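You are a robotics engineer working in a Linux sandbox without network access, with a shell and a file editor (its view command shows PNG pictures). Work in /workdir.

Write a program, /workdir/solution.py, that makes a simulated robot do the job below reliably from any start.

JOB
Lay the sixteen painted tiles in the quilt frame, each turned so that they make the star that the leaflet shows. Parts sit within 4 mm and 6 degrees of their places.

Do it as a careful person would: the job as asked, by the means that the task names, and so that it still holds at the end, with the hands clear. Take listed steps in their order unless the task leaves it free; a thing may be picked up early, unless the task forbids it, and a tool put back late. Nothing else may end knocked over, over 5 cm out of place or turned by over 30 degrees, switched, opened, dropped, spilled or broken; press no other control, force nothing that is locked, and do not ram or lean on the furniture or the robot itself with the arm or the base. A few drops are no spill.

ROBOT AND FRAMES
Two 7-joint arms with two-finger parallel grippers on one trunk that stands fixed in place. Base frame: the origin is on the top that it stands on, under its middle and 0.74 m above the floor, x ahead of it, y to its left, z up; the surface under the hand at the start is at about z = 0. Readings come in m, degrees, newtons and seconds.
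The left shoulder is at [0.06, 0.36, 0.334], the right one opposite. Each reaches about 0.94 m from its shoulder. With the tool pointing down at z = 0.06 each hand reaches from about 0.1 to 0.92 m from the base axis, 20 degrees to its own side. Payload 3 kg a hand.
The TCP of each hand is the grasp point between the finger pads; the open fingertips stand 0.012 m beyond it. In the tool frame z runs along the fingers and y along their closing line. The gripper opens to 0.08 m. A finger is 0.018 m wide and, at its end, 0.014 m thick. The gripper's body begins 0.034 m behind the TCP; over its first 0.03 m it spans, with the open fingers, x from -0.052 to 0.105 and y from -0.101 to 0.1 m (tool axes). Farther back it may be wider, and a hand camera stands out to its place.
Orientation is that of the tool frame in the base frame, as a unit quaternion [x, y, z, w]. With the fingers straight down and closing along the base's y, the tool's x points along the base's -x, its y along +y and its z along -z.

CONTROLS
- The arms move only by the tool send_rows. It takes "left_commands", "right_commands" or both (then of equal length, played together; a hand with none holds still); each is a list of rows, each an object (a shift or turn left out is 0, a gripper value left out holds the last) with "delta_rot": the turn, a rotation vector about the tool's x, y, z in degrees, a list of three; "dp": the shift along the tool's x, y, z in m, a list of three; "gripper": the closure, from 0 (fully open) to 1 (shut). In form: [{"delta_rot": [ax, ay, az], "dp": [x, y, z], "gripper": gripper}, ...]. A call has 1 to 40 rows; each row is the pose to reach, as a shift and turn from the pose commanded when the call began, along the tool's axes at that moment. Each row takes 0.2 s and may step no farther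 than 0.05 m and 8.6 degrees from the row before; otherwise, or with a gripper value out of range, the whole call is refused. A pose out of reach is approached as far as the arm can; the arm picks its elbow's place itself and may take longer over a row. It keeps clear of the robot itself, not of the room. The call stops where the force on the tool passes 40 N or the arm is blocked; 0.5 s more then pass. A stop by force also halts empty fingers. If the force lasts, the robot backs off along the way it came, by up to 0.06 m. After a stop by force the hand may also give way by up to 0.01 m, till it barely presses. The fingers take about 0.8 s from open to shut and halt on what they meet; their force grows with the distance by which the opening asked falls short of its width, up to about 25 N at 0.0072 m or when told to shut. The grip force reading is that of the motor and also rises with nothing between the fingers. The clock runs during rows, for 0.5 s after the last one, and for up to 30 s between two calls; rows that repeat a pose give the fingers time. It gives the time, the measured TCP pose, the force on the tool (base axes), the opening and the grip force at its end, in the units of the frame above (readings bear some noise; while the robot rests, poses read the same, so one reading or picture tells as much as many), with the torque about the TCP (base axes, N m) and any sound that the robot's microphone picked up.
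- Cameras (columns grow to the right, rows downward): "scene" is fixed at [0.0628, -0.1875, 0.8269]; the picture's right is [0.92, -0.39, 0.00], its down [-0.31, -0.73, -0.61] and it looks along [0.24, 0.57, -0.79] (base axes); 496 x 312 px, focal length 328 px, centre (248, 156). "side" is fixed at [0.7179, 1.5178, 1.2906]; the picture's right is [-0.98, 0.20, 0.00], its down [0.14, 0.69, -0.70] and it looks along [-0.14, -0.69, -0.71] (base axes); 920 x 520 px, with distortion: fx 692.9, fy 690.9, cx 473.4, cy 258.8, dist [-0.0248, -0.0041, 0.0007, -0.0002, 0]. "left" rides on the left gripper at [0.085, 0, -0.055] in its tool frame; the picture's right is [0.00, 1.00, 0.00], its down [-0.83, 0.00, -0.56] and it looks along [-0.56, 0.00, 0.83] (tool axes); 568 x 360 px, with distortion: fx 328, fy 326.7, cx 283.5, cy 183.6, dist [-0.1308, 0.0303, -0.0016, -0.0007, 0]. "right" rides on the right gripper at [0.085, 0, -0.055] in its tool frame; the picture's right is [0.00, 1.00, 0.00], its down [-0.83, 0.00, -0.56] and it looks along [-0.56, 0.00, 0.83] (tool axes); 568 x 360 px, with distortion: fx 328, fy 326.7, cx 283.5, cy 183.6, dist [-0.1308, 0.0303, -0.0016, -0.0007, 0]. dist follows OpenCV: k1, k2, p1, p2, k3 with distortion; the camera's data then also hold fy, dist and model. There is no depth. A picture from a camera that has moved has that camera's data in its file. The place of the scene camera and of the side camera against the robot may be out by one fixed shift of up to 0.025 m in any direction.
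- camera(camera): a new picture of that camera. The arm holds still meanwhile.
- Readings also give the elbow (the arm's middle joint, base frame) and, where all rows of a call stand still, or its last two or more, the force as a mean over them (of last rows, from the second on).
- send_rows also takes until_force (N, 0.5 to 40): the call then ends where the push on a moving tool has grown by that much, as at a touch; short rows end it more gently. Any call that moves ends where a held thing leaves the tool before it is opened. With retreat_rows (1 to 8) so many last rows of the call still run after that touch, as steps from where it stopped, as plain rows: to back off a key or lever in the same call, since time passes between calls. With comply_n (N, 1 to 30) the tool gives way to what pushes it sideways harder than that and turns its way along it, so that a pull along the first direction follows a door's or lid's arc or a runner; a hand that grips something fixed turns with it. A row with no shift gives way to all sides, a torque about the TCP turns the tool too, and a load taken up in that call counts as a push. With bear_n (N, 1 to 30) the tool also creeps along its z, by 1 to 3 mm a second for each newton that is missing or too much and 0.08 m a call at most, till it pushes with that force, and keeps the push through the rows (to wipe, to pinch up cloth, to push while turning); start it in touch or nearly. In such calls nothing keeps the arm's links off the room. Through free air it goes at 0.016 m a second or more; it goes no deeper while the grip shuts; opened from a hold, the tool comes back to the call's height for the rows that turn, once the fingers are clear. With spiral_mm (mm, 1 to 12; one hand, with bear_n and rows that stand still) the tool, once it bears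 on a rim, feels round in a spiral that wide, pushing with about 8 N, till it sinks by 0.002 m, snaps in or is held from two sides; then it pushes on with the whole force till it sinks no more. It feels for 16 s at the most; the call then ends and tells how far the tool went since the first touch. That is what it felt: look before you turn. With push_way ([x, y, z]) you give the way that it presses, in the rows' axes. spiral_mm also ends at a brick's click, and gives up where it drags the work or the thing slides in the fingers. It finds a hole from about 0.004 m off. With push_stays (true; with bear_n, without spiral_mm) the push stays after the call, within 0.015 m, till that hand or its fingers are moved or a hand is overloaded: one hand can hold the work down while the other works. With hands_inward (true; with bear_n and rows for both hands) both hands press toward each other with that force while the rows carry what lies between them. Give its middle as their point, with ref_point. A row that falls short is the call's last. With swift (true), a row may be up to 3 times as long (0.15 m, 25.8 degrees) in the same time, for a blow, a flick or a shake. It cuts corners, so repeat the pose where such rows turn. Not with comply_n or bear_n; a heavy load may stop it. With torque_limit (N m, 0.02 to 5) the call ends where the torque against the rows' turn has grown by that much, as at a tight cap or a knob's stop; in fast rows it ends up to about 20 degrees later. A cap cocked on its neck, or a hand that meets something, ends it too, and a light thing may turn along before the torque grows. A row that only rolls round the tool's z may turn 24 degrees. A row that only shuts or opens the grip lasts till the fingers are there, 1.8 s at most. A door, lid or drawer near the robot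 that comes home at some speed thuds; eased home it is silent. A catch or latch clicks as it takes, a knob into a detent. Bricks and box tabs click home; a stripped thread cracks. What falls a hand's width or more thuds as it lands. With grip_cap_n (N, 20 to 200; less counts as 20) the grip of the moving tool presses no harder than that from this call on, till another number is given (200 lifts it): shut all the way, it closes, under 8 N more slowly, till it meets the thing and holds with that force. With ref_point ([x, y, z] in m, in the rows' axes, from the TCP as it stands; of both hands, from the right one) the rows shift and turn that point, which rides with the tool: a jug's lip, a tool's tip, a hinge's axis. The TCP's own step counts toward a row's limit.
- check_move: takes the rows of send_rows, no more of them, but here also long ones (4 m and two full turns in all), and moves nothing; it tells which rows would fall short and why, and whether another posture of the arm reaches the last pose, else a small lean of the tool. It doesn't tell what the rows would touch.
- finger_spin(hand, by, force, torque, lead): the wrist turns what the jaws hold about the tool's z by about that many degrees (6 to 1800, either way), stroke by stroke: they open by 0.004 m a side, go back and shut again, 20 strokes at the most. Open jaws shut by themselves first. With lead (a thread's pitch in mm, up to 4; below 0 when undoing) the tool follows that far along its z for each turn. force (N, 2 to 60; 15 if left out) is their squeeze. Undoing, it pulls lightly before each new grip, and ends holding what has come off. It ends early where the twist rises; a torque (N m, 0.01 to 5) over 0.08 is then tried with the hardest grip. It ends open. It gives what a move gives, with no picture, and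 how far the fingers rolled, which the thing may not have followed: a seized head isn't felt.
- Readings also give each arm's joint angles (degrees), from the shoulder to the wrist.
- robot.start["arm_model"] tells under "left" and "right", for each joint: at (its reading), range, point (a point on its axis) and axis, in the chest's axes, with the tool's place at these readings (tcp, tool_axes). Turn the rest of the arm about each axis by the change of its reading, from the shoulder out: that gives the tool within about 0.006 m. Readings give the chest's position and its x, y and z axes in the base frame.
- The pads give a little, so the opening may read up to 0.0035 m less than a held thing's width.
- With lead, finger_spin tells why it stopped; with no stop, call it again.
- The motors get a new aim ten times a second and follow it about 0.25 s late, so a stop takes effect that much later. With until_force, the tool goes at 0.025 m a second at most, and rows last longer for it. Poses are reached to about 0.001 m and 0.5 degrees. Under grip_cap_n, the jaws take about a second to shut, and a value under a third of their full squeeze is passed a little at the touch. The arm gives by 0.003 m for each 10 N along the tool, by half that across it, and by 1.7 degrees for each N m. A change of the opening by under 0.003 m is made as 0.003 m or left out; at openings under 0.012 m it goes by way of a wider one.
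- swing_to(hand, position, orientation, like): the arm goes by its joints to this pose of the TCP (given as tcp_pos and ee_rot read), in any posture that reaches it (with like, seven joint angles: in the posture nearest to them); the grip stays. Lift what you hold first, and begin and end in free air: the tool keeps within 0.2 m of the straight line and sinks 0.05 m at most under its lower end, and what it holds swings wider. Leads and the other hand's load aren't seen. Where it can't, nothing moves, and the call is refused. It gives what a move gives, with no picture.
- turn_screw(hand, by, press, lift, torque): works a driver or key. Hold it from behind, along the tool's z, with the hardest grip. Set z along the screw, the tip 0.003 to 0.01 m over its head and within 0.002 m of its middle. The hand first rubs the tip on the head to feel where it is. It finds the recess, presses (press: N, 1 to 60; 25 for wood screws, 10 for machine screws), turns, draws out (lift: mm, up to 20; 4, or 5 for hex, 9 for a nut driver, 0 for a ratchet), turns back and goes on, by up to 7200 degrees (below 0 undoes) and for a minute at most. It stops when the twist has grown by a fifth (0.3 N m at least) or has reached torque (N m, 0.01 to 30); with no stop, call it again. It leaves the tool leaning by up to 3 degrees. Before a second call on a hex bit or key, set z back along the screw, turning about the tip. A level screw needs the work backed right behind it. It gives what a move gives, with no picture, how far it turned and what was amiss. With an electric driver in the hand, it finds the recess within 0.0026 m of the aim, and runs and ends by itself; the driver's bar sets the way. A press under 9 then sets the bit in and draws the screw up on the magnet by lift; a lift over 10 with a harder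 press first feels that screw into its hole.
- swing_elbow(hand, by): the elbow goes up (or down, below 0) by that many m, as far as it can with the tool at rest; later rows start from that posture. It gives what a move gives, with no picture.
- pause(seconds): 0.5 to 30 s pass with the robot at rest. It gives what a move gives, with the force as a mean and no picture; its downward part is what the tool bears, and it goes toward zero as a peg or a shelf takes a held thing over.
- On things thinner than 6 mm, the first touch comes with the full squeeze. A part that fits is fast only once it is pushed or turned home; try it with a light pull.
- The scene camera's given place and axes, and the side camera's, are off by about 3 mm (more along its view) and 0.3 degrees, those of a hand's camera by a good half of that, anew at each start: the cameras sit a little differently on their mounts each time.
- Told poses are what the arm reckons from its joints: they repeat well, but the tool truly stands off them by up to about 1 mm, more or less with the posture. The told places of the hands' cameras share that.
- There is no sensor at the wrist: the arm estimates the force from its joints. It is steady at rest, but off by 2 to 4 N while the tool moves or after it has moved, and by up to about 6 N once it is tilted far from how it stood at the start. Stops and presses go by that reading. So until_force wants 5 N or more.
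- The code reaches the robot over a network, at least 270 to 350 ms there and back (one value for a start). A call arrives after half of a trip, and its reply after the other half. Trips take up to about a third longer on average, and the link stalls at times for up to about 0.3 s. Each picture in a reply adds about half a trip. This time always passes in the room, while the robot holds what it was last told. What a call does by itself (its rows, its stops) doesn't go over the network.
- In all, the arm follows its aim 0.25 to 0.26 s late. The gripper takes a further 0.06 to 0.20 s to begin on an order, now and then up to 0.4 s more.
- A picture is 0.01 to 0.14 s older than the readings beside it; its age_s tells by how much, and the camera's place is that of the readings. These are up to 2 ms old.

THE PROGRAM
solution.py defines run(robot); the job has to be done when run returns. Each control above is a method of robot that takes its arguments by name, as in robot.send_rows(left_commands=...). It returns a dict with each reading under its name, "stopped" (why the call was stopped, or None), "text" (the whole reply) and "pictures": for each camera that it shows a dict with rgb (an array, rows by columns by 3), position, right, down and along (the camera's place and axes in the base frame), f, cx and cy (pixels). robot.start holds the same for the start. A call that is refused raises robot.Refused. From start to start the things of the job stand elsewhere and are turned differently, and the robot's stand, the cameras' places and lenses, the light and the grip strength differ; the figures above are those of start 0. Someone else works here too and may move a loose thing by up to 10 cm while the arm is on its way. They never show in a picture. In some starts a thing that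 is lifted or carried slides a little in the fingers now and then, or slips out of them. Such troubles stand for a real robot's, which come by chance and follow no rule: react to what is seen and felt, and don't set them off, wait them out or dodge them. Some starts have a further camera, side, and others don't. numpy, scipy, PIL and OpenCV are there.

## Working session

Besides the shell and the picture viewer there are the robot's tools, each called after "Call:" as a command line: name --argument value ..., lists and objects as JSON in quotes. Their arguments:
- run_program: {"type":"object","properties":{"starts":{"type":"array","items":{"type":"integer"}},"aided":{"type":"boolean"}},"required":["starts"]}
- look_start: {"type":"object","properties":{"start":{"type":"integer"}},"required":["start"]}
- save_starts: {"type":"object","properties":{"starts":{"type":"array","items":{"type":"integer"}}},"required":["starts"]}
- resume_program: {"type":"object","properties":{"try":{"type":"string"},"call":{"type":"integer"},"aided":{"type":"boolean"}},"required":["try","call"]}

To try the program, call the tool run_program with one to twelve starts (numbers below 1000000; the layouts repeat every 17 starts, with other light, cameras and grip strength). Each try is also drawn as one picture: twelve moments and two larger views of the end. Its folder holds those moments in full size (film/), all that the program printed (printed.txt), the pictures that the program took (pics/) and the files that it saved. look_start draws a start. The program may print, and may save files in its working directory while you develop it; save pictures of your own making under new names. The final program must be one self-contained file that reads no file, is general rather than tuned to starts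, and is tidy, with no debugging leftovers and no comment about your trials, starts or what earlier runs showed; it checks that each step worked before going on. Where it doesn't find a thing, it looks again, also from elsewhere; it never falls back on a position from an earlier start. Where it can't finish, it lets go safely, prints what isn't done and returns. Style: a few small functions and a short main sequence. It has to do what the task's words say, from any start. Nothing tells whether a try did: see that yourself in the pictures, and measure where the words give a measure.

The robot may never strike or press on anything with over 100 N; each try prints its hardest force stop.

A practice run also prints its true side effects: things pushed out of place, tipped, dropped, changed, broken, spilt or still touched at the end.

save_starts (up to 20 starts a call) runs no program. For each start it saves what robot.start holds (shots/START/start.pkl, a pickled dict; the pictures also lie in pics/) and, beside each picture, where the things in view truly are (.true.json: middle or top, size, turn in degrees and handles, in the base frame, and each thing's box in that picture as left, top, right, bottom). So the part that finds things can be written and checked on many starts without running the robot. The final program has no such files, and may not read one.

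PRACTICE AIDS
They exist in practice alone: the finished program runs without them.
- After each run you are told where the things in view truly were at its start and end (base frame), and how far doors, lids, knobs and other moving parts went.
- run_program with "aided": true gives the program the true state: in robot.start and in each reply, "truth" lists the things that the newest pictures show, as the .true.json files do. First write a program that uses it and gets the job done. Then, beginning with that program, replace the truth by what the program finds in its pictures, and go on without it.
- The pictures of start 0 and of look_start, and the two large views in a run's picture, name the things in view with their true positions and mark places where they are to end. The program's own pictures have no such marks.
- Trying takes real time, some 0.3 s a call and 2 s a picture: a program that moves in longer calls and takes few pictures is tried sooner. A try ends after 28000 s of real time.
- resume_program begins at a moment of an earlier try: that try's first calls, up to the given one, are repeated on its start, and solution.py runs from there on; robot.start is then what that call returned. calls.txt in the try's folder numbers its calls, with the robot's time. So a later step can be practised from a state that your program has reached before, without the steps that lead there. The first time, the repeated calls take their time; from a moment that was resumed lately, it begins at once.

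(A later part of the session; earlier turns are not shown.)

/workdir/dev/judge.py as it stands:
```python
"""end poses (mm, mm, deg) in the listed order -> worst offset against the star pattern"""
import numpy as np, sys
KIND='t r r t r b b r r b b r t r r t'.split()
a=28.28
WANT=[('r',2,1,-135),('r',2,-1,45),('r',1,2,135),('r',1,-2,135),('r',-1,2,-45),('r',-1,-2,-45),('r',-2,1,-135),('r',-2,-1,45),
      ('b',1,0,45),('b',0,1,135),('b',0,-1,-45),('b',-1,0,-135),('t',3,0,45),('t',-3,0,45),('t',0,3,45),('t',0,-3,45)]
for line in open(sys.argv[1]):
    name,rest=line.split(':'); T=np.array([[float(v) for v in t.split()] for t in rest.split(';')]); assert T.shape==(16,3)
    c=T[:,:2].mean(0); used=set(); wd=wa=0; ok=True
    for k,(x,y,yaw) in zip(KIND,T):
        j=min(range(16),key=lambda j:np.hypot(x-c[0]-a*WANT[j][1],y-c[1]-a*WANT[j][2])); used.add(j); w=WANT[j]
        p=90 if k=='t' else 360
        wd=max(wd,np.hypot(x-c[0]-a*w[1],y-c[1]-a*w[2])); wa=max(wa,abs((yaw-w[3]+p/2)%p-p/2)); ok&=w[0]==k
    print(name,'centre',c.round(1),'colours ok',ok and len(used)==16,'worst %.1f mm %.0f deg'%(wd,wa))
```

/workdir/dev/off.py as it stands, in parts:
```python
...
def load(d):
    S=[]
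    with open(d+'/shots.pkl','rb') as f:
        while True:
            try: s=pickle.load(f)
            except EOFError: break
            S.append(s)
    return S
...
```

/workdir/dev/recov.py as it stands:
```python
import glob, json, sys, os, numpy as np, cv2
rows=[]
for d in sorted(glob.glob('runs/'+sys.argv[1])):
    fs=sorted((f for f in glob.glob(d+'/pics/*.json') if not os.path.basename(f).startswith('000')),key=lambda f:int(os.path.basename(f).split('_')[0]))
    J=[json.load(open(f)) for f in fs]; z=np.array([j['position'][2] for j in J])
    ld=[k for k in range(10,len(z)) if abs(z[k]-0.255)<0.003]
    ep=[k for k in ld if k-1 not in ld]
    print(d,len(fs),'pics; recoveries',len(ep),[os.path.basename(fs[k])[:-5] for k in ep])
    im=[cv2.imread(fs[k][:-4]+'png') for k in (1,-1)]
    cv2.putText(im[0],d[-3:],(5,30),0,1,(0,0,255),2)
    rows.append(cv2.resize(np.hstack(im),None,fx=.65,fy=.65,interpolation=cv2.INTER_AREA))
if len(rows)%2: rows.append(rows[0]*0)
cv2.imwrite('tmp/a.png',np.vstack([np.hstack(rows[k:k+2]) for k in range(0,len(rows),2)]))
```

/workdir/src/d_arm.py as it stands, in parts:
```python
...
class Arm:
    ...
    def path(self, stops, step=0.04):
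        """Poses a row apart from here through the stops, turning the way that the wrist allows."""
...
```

View /workdir/tmp/b.png

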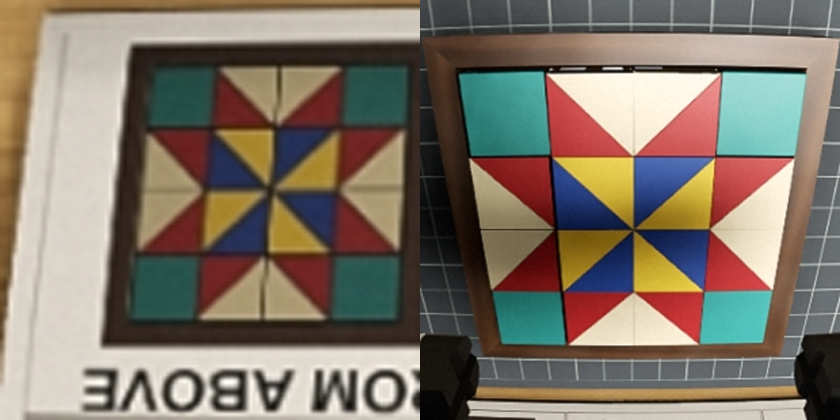

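Call:
run_program --starts '[213,214,215,216,217,218,219,220,517,521]'

```text
start 213: the program ran to its end; ended at 1223 s after 677 calls; force stops 0; side effects: none; picture: runs/026_start213/film.png
truly, at the start (base frame, m): quilt tile middle [0.61, 0.264, 0.016], turned 21.0 degrees; quilt tile middle [0.231, 0.173, 0.016], turned -43.0 degrees; quilt tile middle [0.269, -0.074, 0.016], turned 71.0 degrees; quilt tile middle [0.233, 0.059, 0.016], turned -41.0 degrees; quilt tile middle [0.5, 0.353, 0.016], turned -41.0 degrees; quilt tile middle [0.288, 0.136, 0.016], turned -128.0 degrees; quilt tile middle [0.409, 0.445, 0.016], turned 69.0 degrees; quilt tile middle [0.657, 0.312, 0.016], turned -102.0 degrees; quilt tile middle [0.151, 0.207, 0.013], turned -54.0 degrees; quilt tile middle [0.564, 0.416, 0.016], turned 7.0 degrees; quilt tile middle [0.111, 0.015, 0.016], turned -171.0 degrees; quilt tile middle [0.575, 0.545, 0.016], turned -176.0 degrees; quilt tile middle [0.546, 0.313, 0.016], turned -63.0 degrees; quilt tile middle [0.674, 0.524, 0.013], turned 91.0 degrees; quilt tile middle [0.272, 0.32, 0.014], turned 113.0 degrees; quilt tile middle [0.222, 0.267, 0.015], turned 122.0 degrees
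truly, at the end (base frame, m): quilt tile middle [0.406, 0.146, 0.028], turned 45.0 degrees; quilt tile middle [0.349, 0.202, 0.028], turned 45.0 degrees; quilt tile middle [0.434, 0.174, 0.028], turned 135.0 degrees; quilt tile middle [0.405, 0.316, 0.028], turned 45.0 degrees; quilt tile middle [0.463, 0.203, 0.028], turned 44.0 degrees; quilt tile middle [0.406, 0.26, 0.028], turned 135.0 degrees; quilt tile middle [0.405, 0.202, 0.028], turned -45.0 degrees; quilt tile middle [0.434, 0.288, 0.028], turned 135.0 degrees; quilt tile middle [0.348, 0.26, 0.028], turned -135.0 degrees; quilt tile middle [0.434, 0.231, 0.028], turned 45.0 degrees; quilt tile middle [0.377, 0.231, 0.028], turned -135.0 degrees; quilt tile middle [0.462, 0.259, 0.028], turned -135.0 degrees; quilt tile middle [0.491, 0.231, 0.028], turned -45.0 degrees; quilt tile middle [0.377, 0.173, 0.028], turned -45.0 degrees; quilt tile middle [0.377, 0.288, 0.028], turned -45.0 degrees; quilt tile middle [0.319, 0.231, 0.028], turned 135.0 degrees
The star is laid.

start 214: the program ran to its end; ended at 1226 s after 697 calls; force stops 0; side effects: none; picture: runs/026_start214/film.png
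truly, at the start (base frame, m): quilt tile middle [0.58, 0.29, 0.016], turned 135.0 degrees; quilt tile middle [0.199, 0.228, 0.016], turned 100.0 degrees; quilt tile middle [0.295, -0.073, 0.016], turned -81.0 degrees; quilt tile middle [0.14, 0.03, 0.016], turned 107.0 degrees; quilt tile middle [0.522, 0.348, 0.016], turned -135.0 degrees; quilt tile middle [0.289, 0.115, 0.016], turned 49.0 degrees; quilt tile middle [0.573, 0.593, 0.016], turned -37.0 degrees; quilt tile middle [0.573, 0.409, 0.016], turned 3.0 degrees; quilt tile middle [0.263, 0.391, 0.008], turned 121.0 degrees; quilt tile middle [0.701, 0.443, 0.016], turned -122.0 degrees; quilt tile middle [0.165, -0.035, 0.016], turned 132.0 degrees; quilt tile middle [0.493, 0.491, 0.016], turned 10.0 degrees; quilt tile middle [0.338, 0.024, 0.016], turned 124.0 degrees; quilt tile middle [0.637, 0.496, 0.016], turned 13.0 degrees; quilt tile middle [0.333, 0.467, 0.008], turned -14.0 degrees; quilt tile middle [0.126, 0.174, 0.014], turned -116.0 degrees
truly, at the end (base frame, m): quilt tile middle [0.49, 0.231, 0.028], turned 136.0 degrees; quilt tile middle [0.349, 0.259, 0.028], turned -135.0 degrees; quilt tile middle [0.348, 0.202, 0.028], turned 44.0 degrees; quilt tile middle [0.404, 0.317, 0.028], turned -135.0 degrees; quilt tile middle [0.434, 0.174, 0.028], turned 135.0 degrees; quilt tile middle [0.434, 0.232, 0.028], turned 45.0 degrees; quilt tile middle [0.407, 0.203, 0.028], turned -45.0 degrees; quilt tile middle [0.463, 0.202, 0.028], turned 46.0 degrees; quilt tile middle [0.376, 0.289, 0.028], turned -45.0 degrees; quilt tile middle [0.406, 0.26, 0.028], turned 135.0 degrees; quilt tile middle [0.378, 0.23, 0.028], turned -136.0 degrees; quilt tile middle [0.463, 0.26, 0.028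], turned -135.0 degrees; quilt tile middle [0.406, 0.145, 0.028], turned 135.0 degrees; quilt tile middle [0.433, 0.288, 0.028], turned 135.0 degrees; quilt tile middle [0.378, 0.175, 0.028], turned -45.0 degrees; quilt tile middle [0.32, 0.231, 0.028], turned -45.0 degrees
The star is laid.

start 215: the program ran to its end; ended at 1226 s after 791 calls; force stops 0; side effects: none; picture: runs/026_start215/film.png
truly, at the start (base frame, m): quilt tile middle [0.544, 0.325, 0.016], turned 135.0 degrees; quilt tile middle [0.239, 0.435, 0.008], turned -138.0 degrees; quilt tile middle [0.141, -0.048, 0.015], turned 75.0 degrees; quilt tile middle [0.144, 0.049, 0.016], turned 159.0 degrees; quilt tile middle [0.497, 0.387, 0.016], turned 96.0 degrees; quilt tile middle [0.284, 0.093, 0.016], turned -137.0 degrees; quilt tile middle [0.513, 0.584, 0.016], turned 158.0 degrees; quilt tile middle [0.658, 0.35, 0.016], turned 91.0 degrees; quilt tile middle [0.129, 0.204, 0.016], turned -147.0 degrees; quilt tile middle [0.68, 0.432, 0.016], turned -67.0 degrees; quilt tile middle [0.235, -0.016, 0.016], turned -80.0 degrees; quilt tile middle [0.374, 0.478, 0.016], turned -116.0 degrees; quilt tile middle [0.52, 0.224, 0.016], turned 135.0 degrees; quilt tile middle [0.57, 0.503, 0.016], turned 68.0 degrees; quilt tile middle [0.478, 0.481, 0.016], turned 162.0 degrees; quilt tile middle [0.161, 0.267, 0.016], turned 107.0 degrees
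truly, at the end (base frame, m): quilt tile middle [0.456, 0.268, 0.028], turned 135.0 degrees; quilt tile middle [0.343, 0.323, 0.028], turned -45.0 degrees; quilt tile middle [0.315, 0.238, 0.028], turned 45.0 degrees; quilt tile middle [0.371, 0.181, 0.028], turned -135.0 degrees; quilt tile middle [0.428, 0.238, 0.028], turned 45.0 degrees; quilt tile middle [0.372, 0.238, 0.028], turned -45.0 degrees; quilt tile middle [0.4, 0.267, 0.028], turned 45.0 degrees; quilt tile middle [0.399, 0.324, 0.028], turned 135.0 degrees; quilt tile middle [0.314, 0.296, 0.028], turned -135.0 degrees; quilt tile middle [0.372, 0.295, 0.028], turned 135.0 degrees; quilt tile middle [0.343, 0.266, 0.028], turned -135.0 degrees; quilt tile middle [0.4, 0.21, 0.028], turned 135.0 degrees; quilt tile middle [0.371, 0.353, 0.028], turned 135.0 degrees; quilt tile middle [0.342, 0.209, 0.028], turned -45.0 degrees; quilt tile middle [0.427, 0.296, 0.028], turned -135.0 degrees; quilt tile middle [0.285, 0.268, 0.028], turned 45.0 degrees
The star is laid.

start 216: the program ran to its end; ended at 1095 s after 624 calls; force stops 0; side effects: none; picture: runs/026_start216/film.png
truly, at the start (base frame, m): quilt tile middle [0.387, 0.191, 0.016], turned 115.0 degrees; quilt tile middle [0.404, 0.432, 0.016], turned 175.0 degrees; quilt tile middle [0.35, 0.036, 0.016], turned 180.0 degrees; quilt tile middle [0.205, 0.016, 0.013], turned -143.0 degrees; quilt tile middle [0.617, 0.477, 0.016], turned 53.0 degrees; quilt tile middle [0.329, 0.152, 0.016], turned -132.0 degrees; quilt tile middle [0.53, 0.592, 0.013], turned -91.0 degrees; quilt tile middle [0.771, 0.364, 0.013], turned 169.0 degrees; quilt tile middle [0.257, 0.397, 0.008], turned 51.0 degrees;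 quilt tile middle [0.724, 0.57, 0.016], turned 138.0 degrees; quilt tile middle [0.281, 0.007, 0.016], turned 118.0 degrees; quilt tile middle [0.654, 0.592, 0.016], turned -163.0 degrees; quilt tile middle [0.417, 0.127, 0.016], turned 130.0 degrees; quilt tile middle [0.759, 0.508, 0.016], turned 8.0 degrees; quilt tile middle [0.471, 0.53, 0.013], turned -115.0 degrees; quilt tile middle [0.17, 0.218, 0.014], turned -139.0 degrees
truly, at the end (base frame, m): quilt tile middle [0.565, 0.3, 0.028], turned 135.0 degrees; quilt tile middle [0.536, 0.272, 0.028], turned 45.0 degrees; quilt tile middle [0.421, 0.272, 0.028], turned 45.0 degrees; quilt tile middle [0.479, 0.388, 0.028], turned -45.0 degrees; quilt tile middle [0.537, 0.329, 0.028], turned -135.0 degrees; quilt tile middle [0.508, 0.301, 0.028], turned 45.0 degrees; quilt tile middle [0.479, 0.273, 0.028], turned -46.0 degrees; quilt tile middle [0.452, 0.358, 0.028], turned -45.0 degrees; quilt tile middle [0.422, 0.331, 0.028], turned -135.0 degrees; quilt tile middle [0.48, 0.329, 0.028], turned 135.0 degrees; quilt tile middle [0.451, 0.301, 0.028], turned -136.0 degrees; quilt tile middle [0.508, 0.358, 0.028], turned 135.0 degrees; quilt tile middle [0.478, 0.215, 0.028], turned 135.0 degrees; quilt tile middle [0.451, 0.244, 0.028], turned -45.0 degrees; quilt tile middle [0.508, 0.244, 0.028], turned 134.0 degrees; quilt tile middle [0.394, 0.301, 0.028], turned -45.0 degrees
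The star is laid.

start 217: the program ran to its end; ended at 1114 s after 628 calls; force stops 0; side effects: none; picture: runs/026_start217/film.png
truly, at the start (base frame, m): quilt tile middle [0.617, 0.281, 0.016], turned -53.0 degrees; quilt tile middle [0.247, 0.31, 0.013], turned 152.0 degrees; quilt tile middle [0.291, 0.001, 0.016], turned 130.0 degrees; quilt tile middle [0.245, -0.075, 0.016], turned 143.0 degrees; quilt tile middle [0.523, 0.318, 0.016], turned -97.0 degrees; quilt tile middle [0.271, 0.131, 0.016], turned -141.0 degrees; quilt tile middle [0.43, 0.434, 0.016], turned -96.0 degrees; quilt tile middle [0.722, 0.4, 0.016], turned -95.0 degrees; quilt tile middle [0.112, 0.144, 0.016], turned 112.0 degrees; quilt tile middle [0.716, 0.486, 0.012], turned 128.0 degrees; quilt tile middle [0.205, 0.027, 0.016], turned 150.0 degrees; quilt tile middle [0.582, 0.524, 0.016], turned 134.0 degrees; quilt tile middle [0.312, 0.074, 0.016], turned 49.0 degrees; quilt tile middle [0.569, 0.417, 0.016], turned -81.0 degrees; quilt tile middle [0.275, 0.54, 0.008], turned -124.0 degrees; quilt tile middle [0.147, 0.21, 0.013], turned -166.0 degrees
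truly, at the end (base frame, m): quilt tile middle [0.407, 0.147, 0.028], turned -45.0 degrees; quilt tile middle [0.351, 0.26, 0.028], turned -135.0 degrees; quilt tile middle [0.464, 0.204, 0.028], turned 45.0 degrees; quilt tile middle [0.406, 0.319, 0.028], turned -135.0 degrees; quilt tile middle [0.436, 0.175, 0.028], turned 135.0 degrees; quilt tile middle [0.436, 0.232, 0.028], turned 45.0 degrees; quilt tile middle [0.408, 0.204, 0.028], turned -45.0 degrees; quilt tile middle [0.435, 0.289, 0.028], turned 135.0 degrees; quilt tile middle [0.378, 0.29, 0.028], turned -45.0 degrees; quilt tile middle [0.407, 0.261, 0.028], turned 135.0 degrees; quilt tile middle [0.379, 0.232, 0.028], turned -136.0 degrees; quilt tile middle [0.379, 0.176, 0.028], turned -45.0 degrees; quilt tile middle [0.492, 0.233, 0.028], turned 135.0 degrees; quilt tile middle [0.464, 0.261, 0.028], turned -135.0 degrees; quilt tile middle [0.35, 0.203, 0.028], turned 45.0 degrees; quilt tile middle [0.321, 0.233, 0.028], turned -45.0 degrees
The star is laid.

start 218: the program ran to its end; ended at 1255 s after 753 calls; force stops 0; side effects: none; picture: runs/026_start218/film.png
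truly, at the start (base frame, m): quilt tile middle [0.587, 0.27, 0.016], turned -137.0 degrees; quilt tile middle [0.205, 0.256, 0.014], turned -38.0 degrees; quilt tile middle [0.23, -0.098, 0.016], turned -131.0 degrees; quilt tile middle [0.27, 0.003, 0.016], turned 11.0 degrees; quilt tile middle [0.511, 0.327, 0.016], turned -167.0 degrees; quilt tile middle [0.289, 0.115, 0.016], turned 49.0 degrees; quilt tile middle [0.29, 0.384, 0.008], turned -177.0 degrees; quilt tile middle [0.615, 0.399, 0.016], turned -51.0 degrees; quilt tile middle [0.13, 0.044, 0.016], turned 11.0 degrees; quilt tile middle [0.701, 0.296, 0.013], turned -123.0 degrees; quilt tile middle [0.173, -0.05, 0.016], turned -76.0 degrees; quilt tile middle [0.435, 0.397, 0.016], turned -165.0 degrees; quilt tile middle [0.383, 0.036, 0.016], turned 116.0 degrees; quilt tile middle [0.709, 0.484, 0.013], turned 13.0 degrees; quilt tile middle [0.537, 0.531, 0.016], turned -21.0 degrees; quilt tile middle [0.115, 0.175, 0.013], turned 129.0 degrees
truly, at the end (base frame, m): quilt tile middle [0.491, 0.232, 0.028], turned -134.0 degrees; quilt tile middle [0.349, 0.26, 0.028], turned -135.0 degrees; quilt tile middle [0.378, 0.289, 0.028], turned -45.0 degrees; quilt tile middle [0.405, 0.318, 0.028], turned 45.0 degrees; quilt tile middle [0.462, 0.203, 0.028], turned 45.0 degrees; quilt tile middle [0.434, 0.232, 0.028], turned 45.0 degrees; quilt tile middle [0.377, 0.232, 0.028], turned -135.0 degrees; quilt tile middle [0.462, 0.261, 0.028], turned -135.0 degrees; quilt tile middle [0.434, 0.289, 0.028], turned 135.0 degrees; quilt tile middle [0.406, 0.26, 0.028], turned 135.0 degrees; quilt tile middle [0.406, 0.204, 0.028], turned -45.0 degrees; quilt tile middle [0.434, 0.175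, 0.028], turned 135.0 degrees; quilt tile middle [0.406, 0.146, 0.028], turned 135.0 degrees; quilt tile middle [0.349, 0.203, 0.028], turned 45.0 degrees; quilt tile middle [0.378, 0.175, 0.028], turned -45.0 degrees; quilt tile middle [0.32, 0.233, 0.028], turned -135.0 degrees
The star is laid.

start 219: the program ran to its end; ended at 1130 s after 672 calls; force stops 0; side effects: none; picture: runs/026_start219/film.png
truly, at the start (base frame, m): quilt tile middle [0.663, 0.305, 0.016], turned 27.0 degrees; quilt tile middle [0.414, 0.484, 0.008], turned -132.0 degrees; quilt tile middle [0.287, 0.01, 0.016], turned -15.0 degrees; quilt tile middle [0.373, -0.005, 0.016], turned 81.0 degrees; quilt tile middle [0.622, 0.463, 0.016], turned -156.0 degrees; quilt tile middle [0.332, 0.151, 0.016], turned 142.0 degrees; quilt tile middle [0.502, 0.717, 0.008], turned -76.0 degrees; quilt tile middle [0.769, 0.542, 0.016], turned -137.0 degrees; quilt tile middle [0.283, 0.34, 0.013], turned -89.0 degrees; quilt tile middle [0.71, 0.395, 0.016], turned -13.0 degrees; quilt tile middle [0.202, 0.089, 0.016], turned 177.0 degrees; quilt tile middle [0.479, 0.534, 0.013], turned -19.0 degrees; quilt tile middle [0.425, 0.138, 0.016], turned -57.0 degrees; quilt tile middle [0.797, 0.438, 0.016], turned -4.0 degrees; quilt tile middle [0.566, 0.583, 0.016], turned 59.0 degrees; quilt tile middle [0.14, 0.202, 0.013], turned -16.0 degrees
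truly, at the end (base frame, m): quilt tile middle [0.477, 0.388, 0.028], turned 45.0 degrees; quilt tile middle [0.534, 0.273, 0.028], turned 45.0 degrees; quilt tile middle [0.42, 0.273, 0.028], turned 45.0 degrees; quilt tile middle [0.477, 0.216, 0.028], turned 135.0 degrees; quilt tile middle [0.506, 0.245, 0.028], turned 135.0 degrees; quilt tile middle [0.477, 0.331, 0.028], turned 135.0 degrees; quilt tile middle [0.449, 0.302, 0.028], turned -136.0 degrees; quilt tile middle [0.506, 0.359, 0.028], turned 135.0 degrees; quilt tile middle [0.42, 0.331, 0.028], turned -135.0 degrees; quilt tile middle [0.505, 0.302, 0.028], turned 45.0 degrees; quilt tile middle [0.477, 0.273, 0.028], turned -45.0 degrees; quilt tile middle [0.534, 0.331, 0.028], turned -135.0 degrees; quilt tile middle [0.563, 0.302, 0.028], turned -45.0 degrees; quilt tile middle [0.449, 0.359, 0.028], turned -45.0 degrees; quilt tile middle [0.448, 0.244, 0.028], turned -44.0 degrees; quilt tile middle [0.391, 0.304, 0.028], turned 45.0 degrees
The star is laid.

start 220: the program ran to its end; ended at 1133 s after 689 calls; force stops 0; side effects: none; picture: runs/026_start220/film.png
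truly, at the start (base frame, m): quilt tile middle [0.58, 0.29, 0.016], turned 135.0 degrees; quilt tile middle [0.319, 0.344, 0.016], turned -161.0 degrees; quilt tile middle [0.153, -0.023, 0.016], turned 2.0 degrees; quilt tile middle [0.233, 0.059, 0.016], turned -41.0 degrees; quilt tile middle [0.523, 0.33, 0.016], turned 180.0 degrees; quilt tile middle [0.286, 0.105, 0.016], turned -63.0 degrees; quilt tile middle [0.607, 0.53, 0.016], turned -90.0 degrees; quilt tile middle [0.635, 0.345, 0.016], turned 41.0 degrees; quilt tile middle [0.044, 0.16, 0.008], turned 122.0 degrees; quilt tile middle [0.673, 0.424, 0.016], turned -154.0 degrees; quilt tile middle [0.293, -0.084, 0.016], turned 159.0 degrees; quilt tile middle [0.466, 0.501, 0.016], turned 6.0 degrees; quilt tile middle [0.378, 0.021, 0.016], turned 33.0 degrees; quilt tile middle [0.704, 0.363, 0.016], turned 109.0 degrees; quilt tile middle [0.508, 0.558, 0.014], turned 43.0 degrees; quilt tile middle [0.196, 0.2, 0.016], turned 170.0 degrees
truly, at the end (base frame, m): quilt tile middle [0.491, 0.231, 0.028], turned 135.0 degrees; quilt tile middle [0.377, 0.288, 0.028], turned -45.0 degrees; quilt tile middle [0.434, 0.288, 0.028], turned 135.0 degrees; quilt tile middle [0.406, 0.316, 0.028], turned 45.0 degrees; quilt tile middle [0.462, 0.203, 0.028], turned 45.0 degrees; quilt tile middle [0.434, 0.231, 0.028], turned 45.0 degrees; quilt tile middle [0.406, 0.203, 0.028], turned -45.0 degrees; quilt tile middle [0.462, 0.259, 0.028], turned -135.0 degrees; quilt tile middle [0.349, 0.26, 0.028], turned -135.0 degrees; quilt tile middle [0.406, 0.26, 0.028], turned 135.0 degrees; quilt tile middle [0.377, 0.231, 0.028], turned -135.0 degrees; quilt tile middle [0.377, 0.173, 0.028],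 turned -45.0 degrees; quilt tile middle [0.406, 0.145, 0.028], turned 45.0 degrees; quilt tile middle [0.434, 0.174, 0.028], turned 135.0 degrees; quilt tile middle [0.349, 0.202, 0.028], turned 45.0 degrees; quilt tile middle [0.321, 0.231, 0.028], turned -135.0 degrees
The star is laid.

start 517: the simulator could not run this start; take another

start 521: the program ran to its end; ended at 1552 s after 973 calls; force stops 0; side effects: none; picture: runs/026_start521/film.png
truly, at the start (base frame, m): quilt tile middle [0.544, 0.325, 0.016], turned 135.0 degrees; quilt tile middle [0.239, 0.435, 0.008], turned -138.0 degrees; quilt tile middle [0.141, -0.048, 0.015], turned 75.0 degrees; quilt tile middle [0.144, 0.049, 0.016], turned 159.0 degrees; quilt tile middle [0.497, 0.387, 0.016], turned 96.0 degrees; quilt tile middle [0.284, 0.093, 0.016], turned -137.0 degrees; quilt tile middle [0.513, 0.584, 0.016], turned 158.0 degrees; quilt tile middle [0.658, 0.35, 0.016], turned 91.0 degrees; quilt tile middle [0.129, 0.204, 0.016], turned -147.0 degrees; quilt tile middle [0.68, 0.432, 0.016], turned -67.0 degrees; quilt tile middle [0.235, -0.016, 0.016], turned -80.0 degrees; quilt tile middle [0.374, 0.478, 0.016], turned -116.0 degrees; quilt tile middle [0.52, 0.224, 0.016], turned 135.0 degrees; quilt tile middle [0.57, 0.503, 0.016], turned 68.0 degrees; quilt tile middle [0.478, 0.481, 0.016], turned 162.0 degrees; quilt tile middle [0.161, 0.267, 0.016], turned 107.0 degrees
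truly, at the end (base frame, m): quilt tile middle [0.456, 0.267, 0.028], turned 135.0 degrees; quilt tile middle [0.343, 0.324, 0.028], turned -45.0 degrees; quilt tile middle [0.314, 0.238, 0.028], turned 44.0 degrees; quilt tile middle [0.371, 0.181, 0.028], turned -136.0 degrees; quilt tile middle [0.428, 0.238, 0.028], turned 45.0 degrees; quilt tile middle [0.371, 0.238, 0.028], turned -45.0 degrees; quilt tile middle [0.4, 0.266, 0.028], turned 45.0 degrees; quilt tile middle [0.4, 0.323, 0.028], turned 135.0 degrees; quilt tile middle [0.315, 0.296, 0.028], turned -135.0 degrees; quilt tile middle [0.371, 0.295, 0.028], turned 135.0 degrees; quilt tile middle [0.343, 0.267, 0.028], turned -135.0 degrees; quilt tile middle [0.4, 0.21, 0.028], turned 135.0 degrees; quilt tile middle [0.371, 0.352, 0.028], turned -135.0 degrees; quilt tile middle [0.342, 0.209, 0.028], turned -46.0 degrees; quilt tile middle [0.428, 0.295, 0.028], turned -135.0 degrees; quilt tile middle [0.285, 0.267, 0.028], turned 47.0 degrees
The star is laid.
```

```bash
cd /workdir; ls -d runs/026*; ls runs/026_start517 2>&1 | head; cat > tmp/ends2.txt <<'P'
213: 406 146 45;349 202 45;434 174 135;405 316 45;463 203 44;406 260 135;405 202 -45;434 288 135;348 260 -135;434 231 45;377 231 -135;462 259 -135;491 231 -45;377 173 -45;377 288 -45;319 231 135
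214: 490 231 136;349 259 -135;348 202 44;404 317 -135;434 174 135;434 232 45;407 203 -45;463 202 46;376 289 -45;406 260 135;378 230 -136;463 260 -135;406 145 135;433 288 135;378 175 -45;320 231 -45
215: 456 268 135;343 323 -45;315 238 45;371 181 -135;428 238 45;372 238 -45;400 267 45;399 324 135;314 296 -135;372 295 135;343 266 -135;400 210 135;371 353 135;342 209 -45;427 296 -135;285 268 45
216: 565 300 135;536 272 45;421 272 45;479 388 -45;537 329 -135;508 301 45;479 273 -46;452 358 -45;422 331 -135;480 329 135;451 301 -136;508 358 135;478 215 135;451 244 -45;508 244 134;394 301 -45
217: 407 147 -45;351 260 -135;464 204 45;406 319 -135;436 175 135;436 232 45;408 204 -45;435 289 135;378 290 -45;407 261 135;379 232 -136;379 176 -45;492 233 135;464 261 -135;350 203 45;321 233 -45
218: 491 232 -134;349 260 -135;378 289 -45;405 318 45;462 203 45;434 232 45;377 232 -135;462 261 -135;434 289 135;406 260 135;406 204 -45;434 175 135;406 146 135;349 203 45;378 175 -45;320 233 -135
219: 477 388 45;534 273 45;420 273 45;477 216 135;506 245 135;477 331 135;449 302 -136;506 359 135;420 331 -135;505 302 45;477 273 -45;534 331 -135;563 302 -45;449 359 -45;448 244 -44;391 304 45
220: 491 231 135;377 288 -45;434 288 135;406 316 45;462 203 45;434 231 45;406 203 -45;462 259 -135;349 260 -135;406 260 135;377 231 -135;377 173 -45;406 145 45;434 174 135;349 202 45;321 231 -135
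521: 456 267 135;343 324 -45;314 238 44;371 181 -136;428 238 45;371 238 -45;400 266 45;400 323 135;315 296 -135;371 295 135;343 267 -135;400 210 135;371 352 -135;342 209 -46;428 295 -135;285 267 47
P
python3 dev/judge.py tmp/ends2.txt; python3 dev/recov.py '026*[0-689]'; python3 dev/recov.py '026*217'
```

```text
runs/026_start213
runs/026_start214
runs/026_start215
runs/026_start216
runs/026_start217
runs/026_start218
runs/026_start219
runs/026_start220
runs/026_start521
ls: cannot access 'runs/026_start517': No such file or directory
213 centre [405.4 230.9] colours ok True worst 1.6 mm 1 deg
214 centre [405.6 231.1] colours ok True worst 1.9 mm 1 deg
215 centre [371.1 266.9] colours ok True worst 1.7 mm 0 deg
216 centre [479.3 301. ] colours ok True worst 2.2 mm 1 deg
217 centre [407.1 232.4] colours ok True worst 2.0 mm 1 deg
218 centre [405.7 232. ] colours ok True worst 1.3 mm 1 deg
219 centre [477.1 302.1] colours ok True worst 2.3 mm 1 deg
220 centre [405.7 230.9] colours ok True worst 1.4 mm 0 deg
521 centre [371.1 266.6] colours ok True worst 1.4 mm 2 deg
runs/026_start213 77 pics; recoveries 1 ['540_left']
runs/026_start214 78 pics; recoveries 2 ['325_left', '354_left']
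runs/026_start215 78 pics; recoveries 0 []
runs/026_start216 69 pics; recoveries 0 []
runs/026_start218 85 pics; recoveries 4 ['291_left', '383_left', '649_left', '745_left']
runs/026_start219 85 pics; recoveries 4 ['124_left', '225_left', '549_left', '637_left']
runs/026_start220 75 pics; recoveries 1 ['696_right']
runs/026_start521 101 pics; recoveries 2 ['146_left', '855_right']
runs/026_start217 68 pics; recoveries 0 []
```

```bash
cd /workdir; cat > dev/recov2.py <<'P'
import glob, json, sys, os, numpy as np, cv2
rows=[]
for d in [x for a in sys.argv[1:] for x in sorted(glob.glob('runs/'+a))]:
    fs=sorted((f for f in glob.glob(d+'/pics/*.json') if not os.path.basename(f).startswith('000')),key=lambda f:int(os.path.basename(f).split('_')[0]))
    z=np.array([json.load(open(f))['position'][2] for f in fs])
    ld=[k for k in range(10,len(z)) if abs(z[k]-0.255)<0.003]
    for k in [k for k in ld if k-1 not in ld]:
        im=[cv2.imread(fs[j][:-4]+'png') for j in (k-1,k)]
        for i,j in zip(im,(k-1,k)): cv2.putText(i,d.split('start')[1]+' '+os.path.basename(fs[j])[:5],(5,30),0,1,(255,0,255),2)
        rows.append(cv2.resize(np.hstack(im),None,fx=.55,fy=.55,interpolation=cv2.INTER_AREA))
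while len(rows)%3: rows.append(rows[0]*0)
cv2.imwrite('tmp/a.png',np.vstack([np.hstack(rows[k:k+3]) for k in range(0,len(rows),3)]))
P
python3 dev/recov2.py '025*212' '026*'
```

```text
(no output)
```

View /workdir/tmp/a.png

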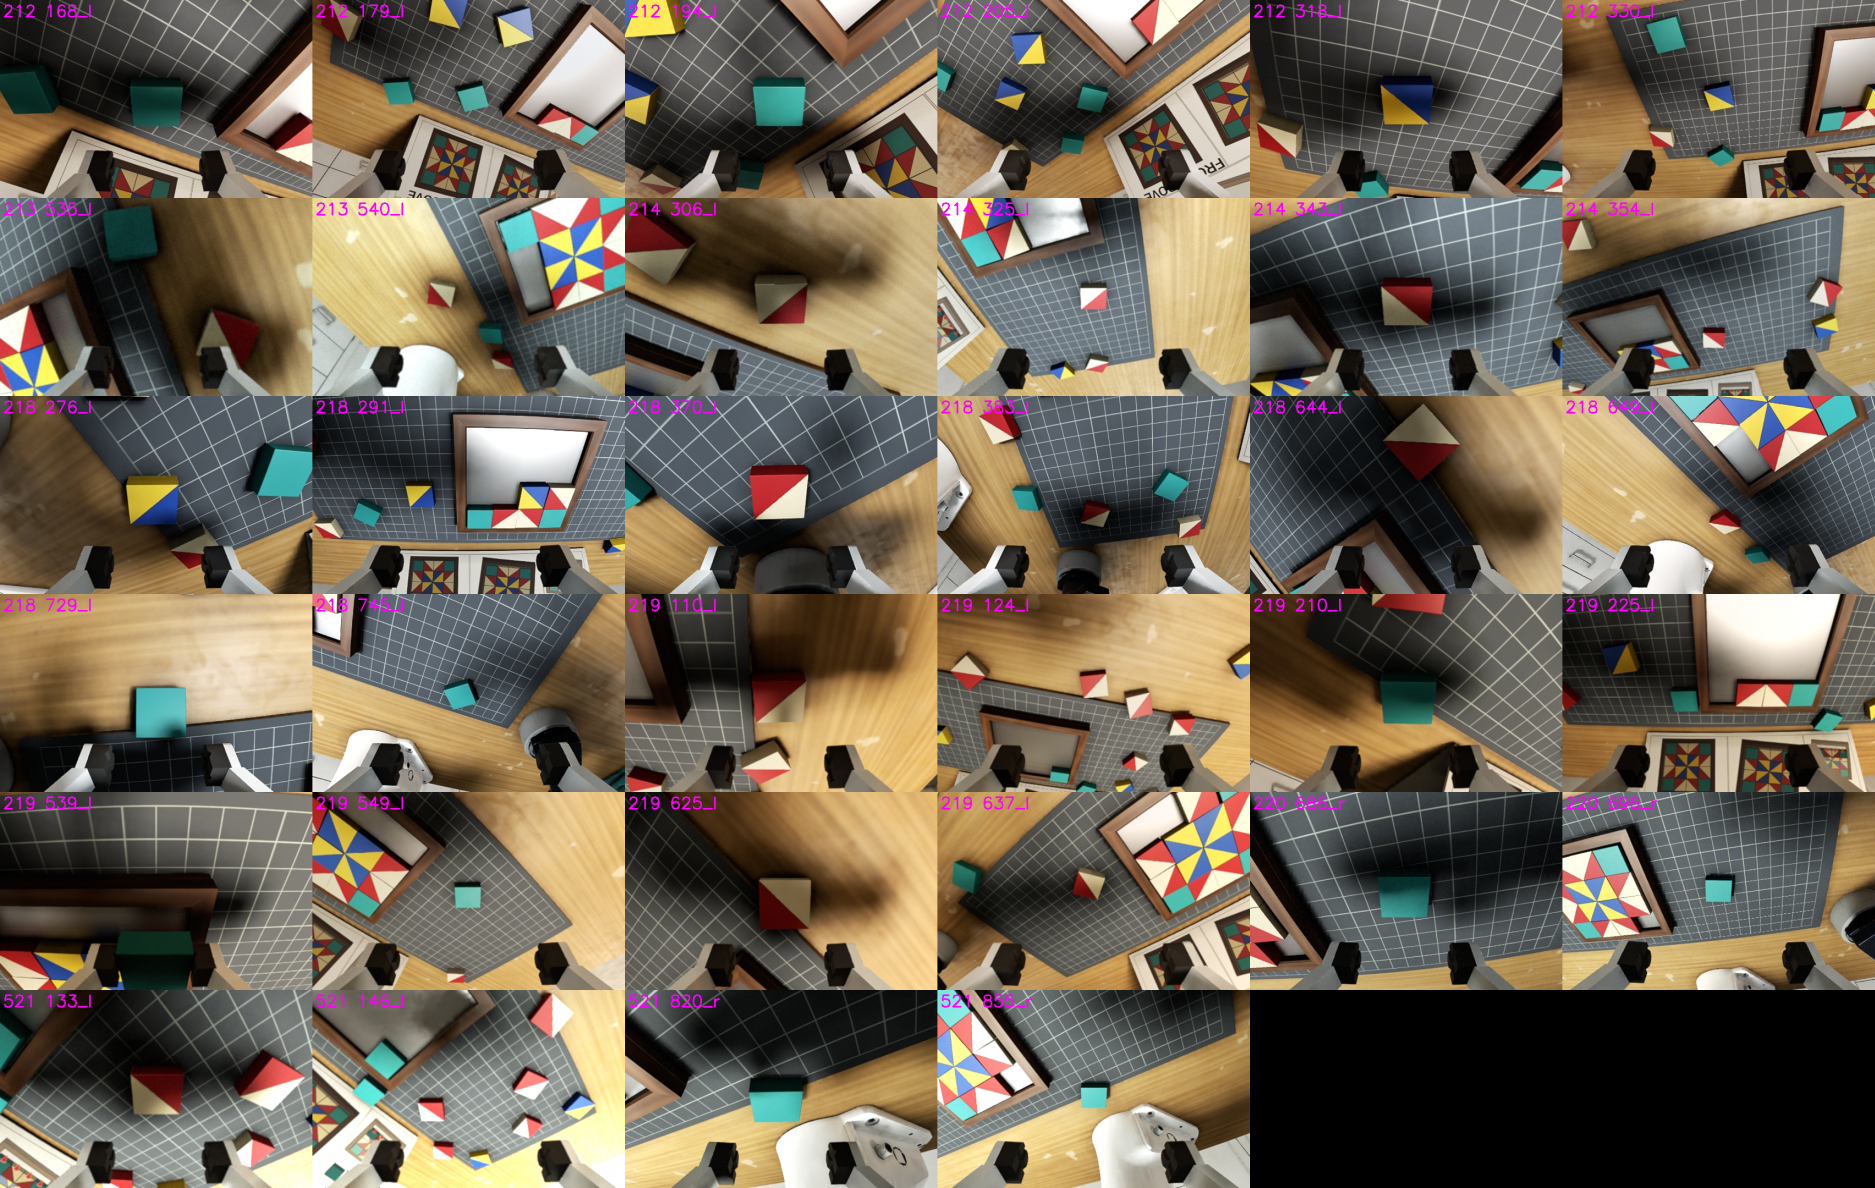

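```bash
cd /workdir; python3 - <<'P'
import cv2, glob, os, numpy as np
fs=sorted((f for f in glob.glob('runs/026_start521/pics/*.png') if '/000' not in f),key=lambda f:int(os.path.basename(f).split('_')[0]))[-25:]
im=[]
for f in fs:
    i=cv2.imread(f); cv2.putText(i,os.path.basename(f)[:-4],(5,30),0,1,(255,0,255),2); im.append(cv2.resize(i,None,fx=.6,fy=.6,interpolation=cv2.INTER_AREA))
cv2.imwrite('tmp/a.png',np.vstack([np.hstack(im[k:k+5]) for k in range(0,25,5)]))
P
```

```text
(no output)
```

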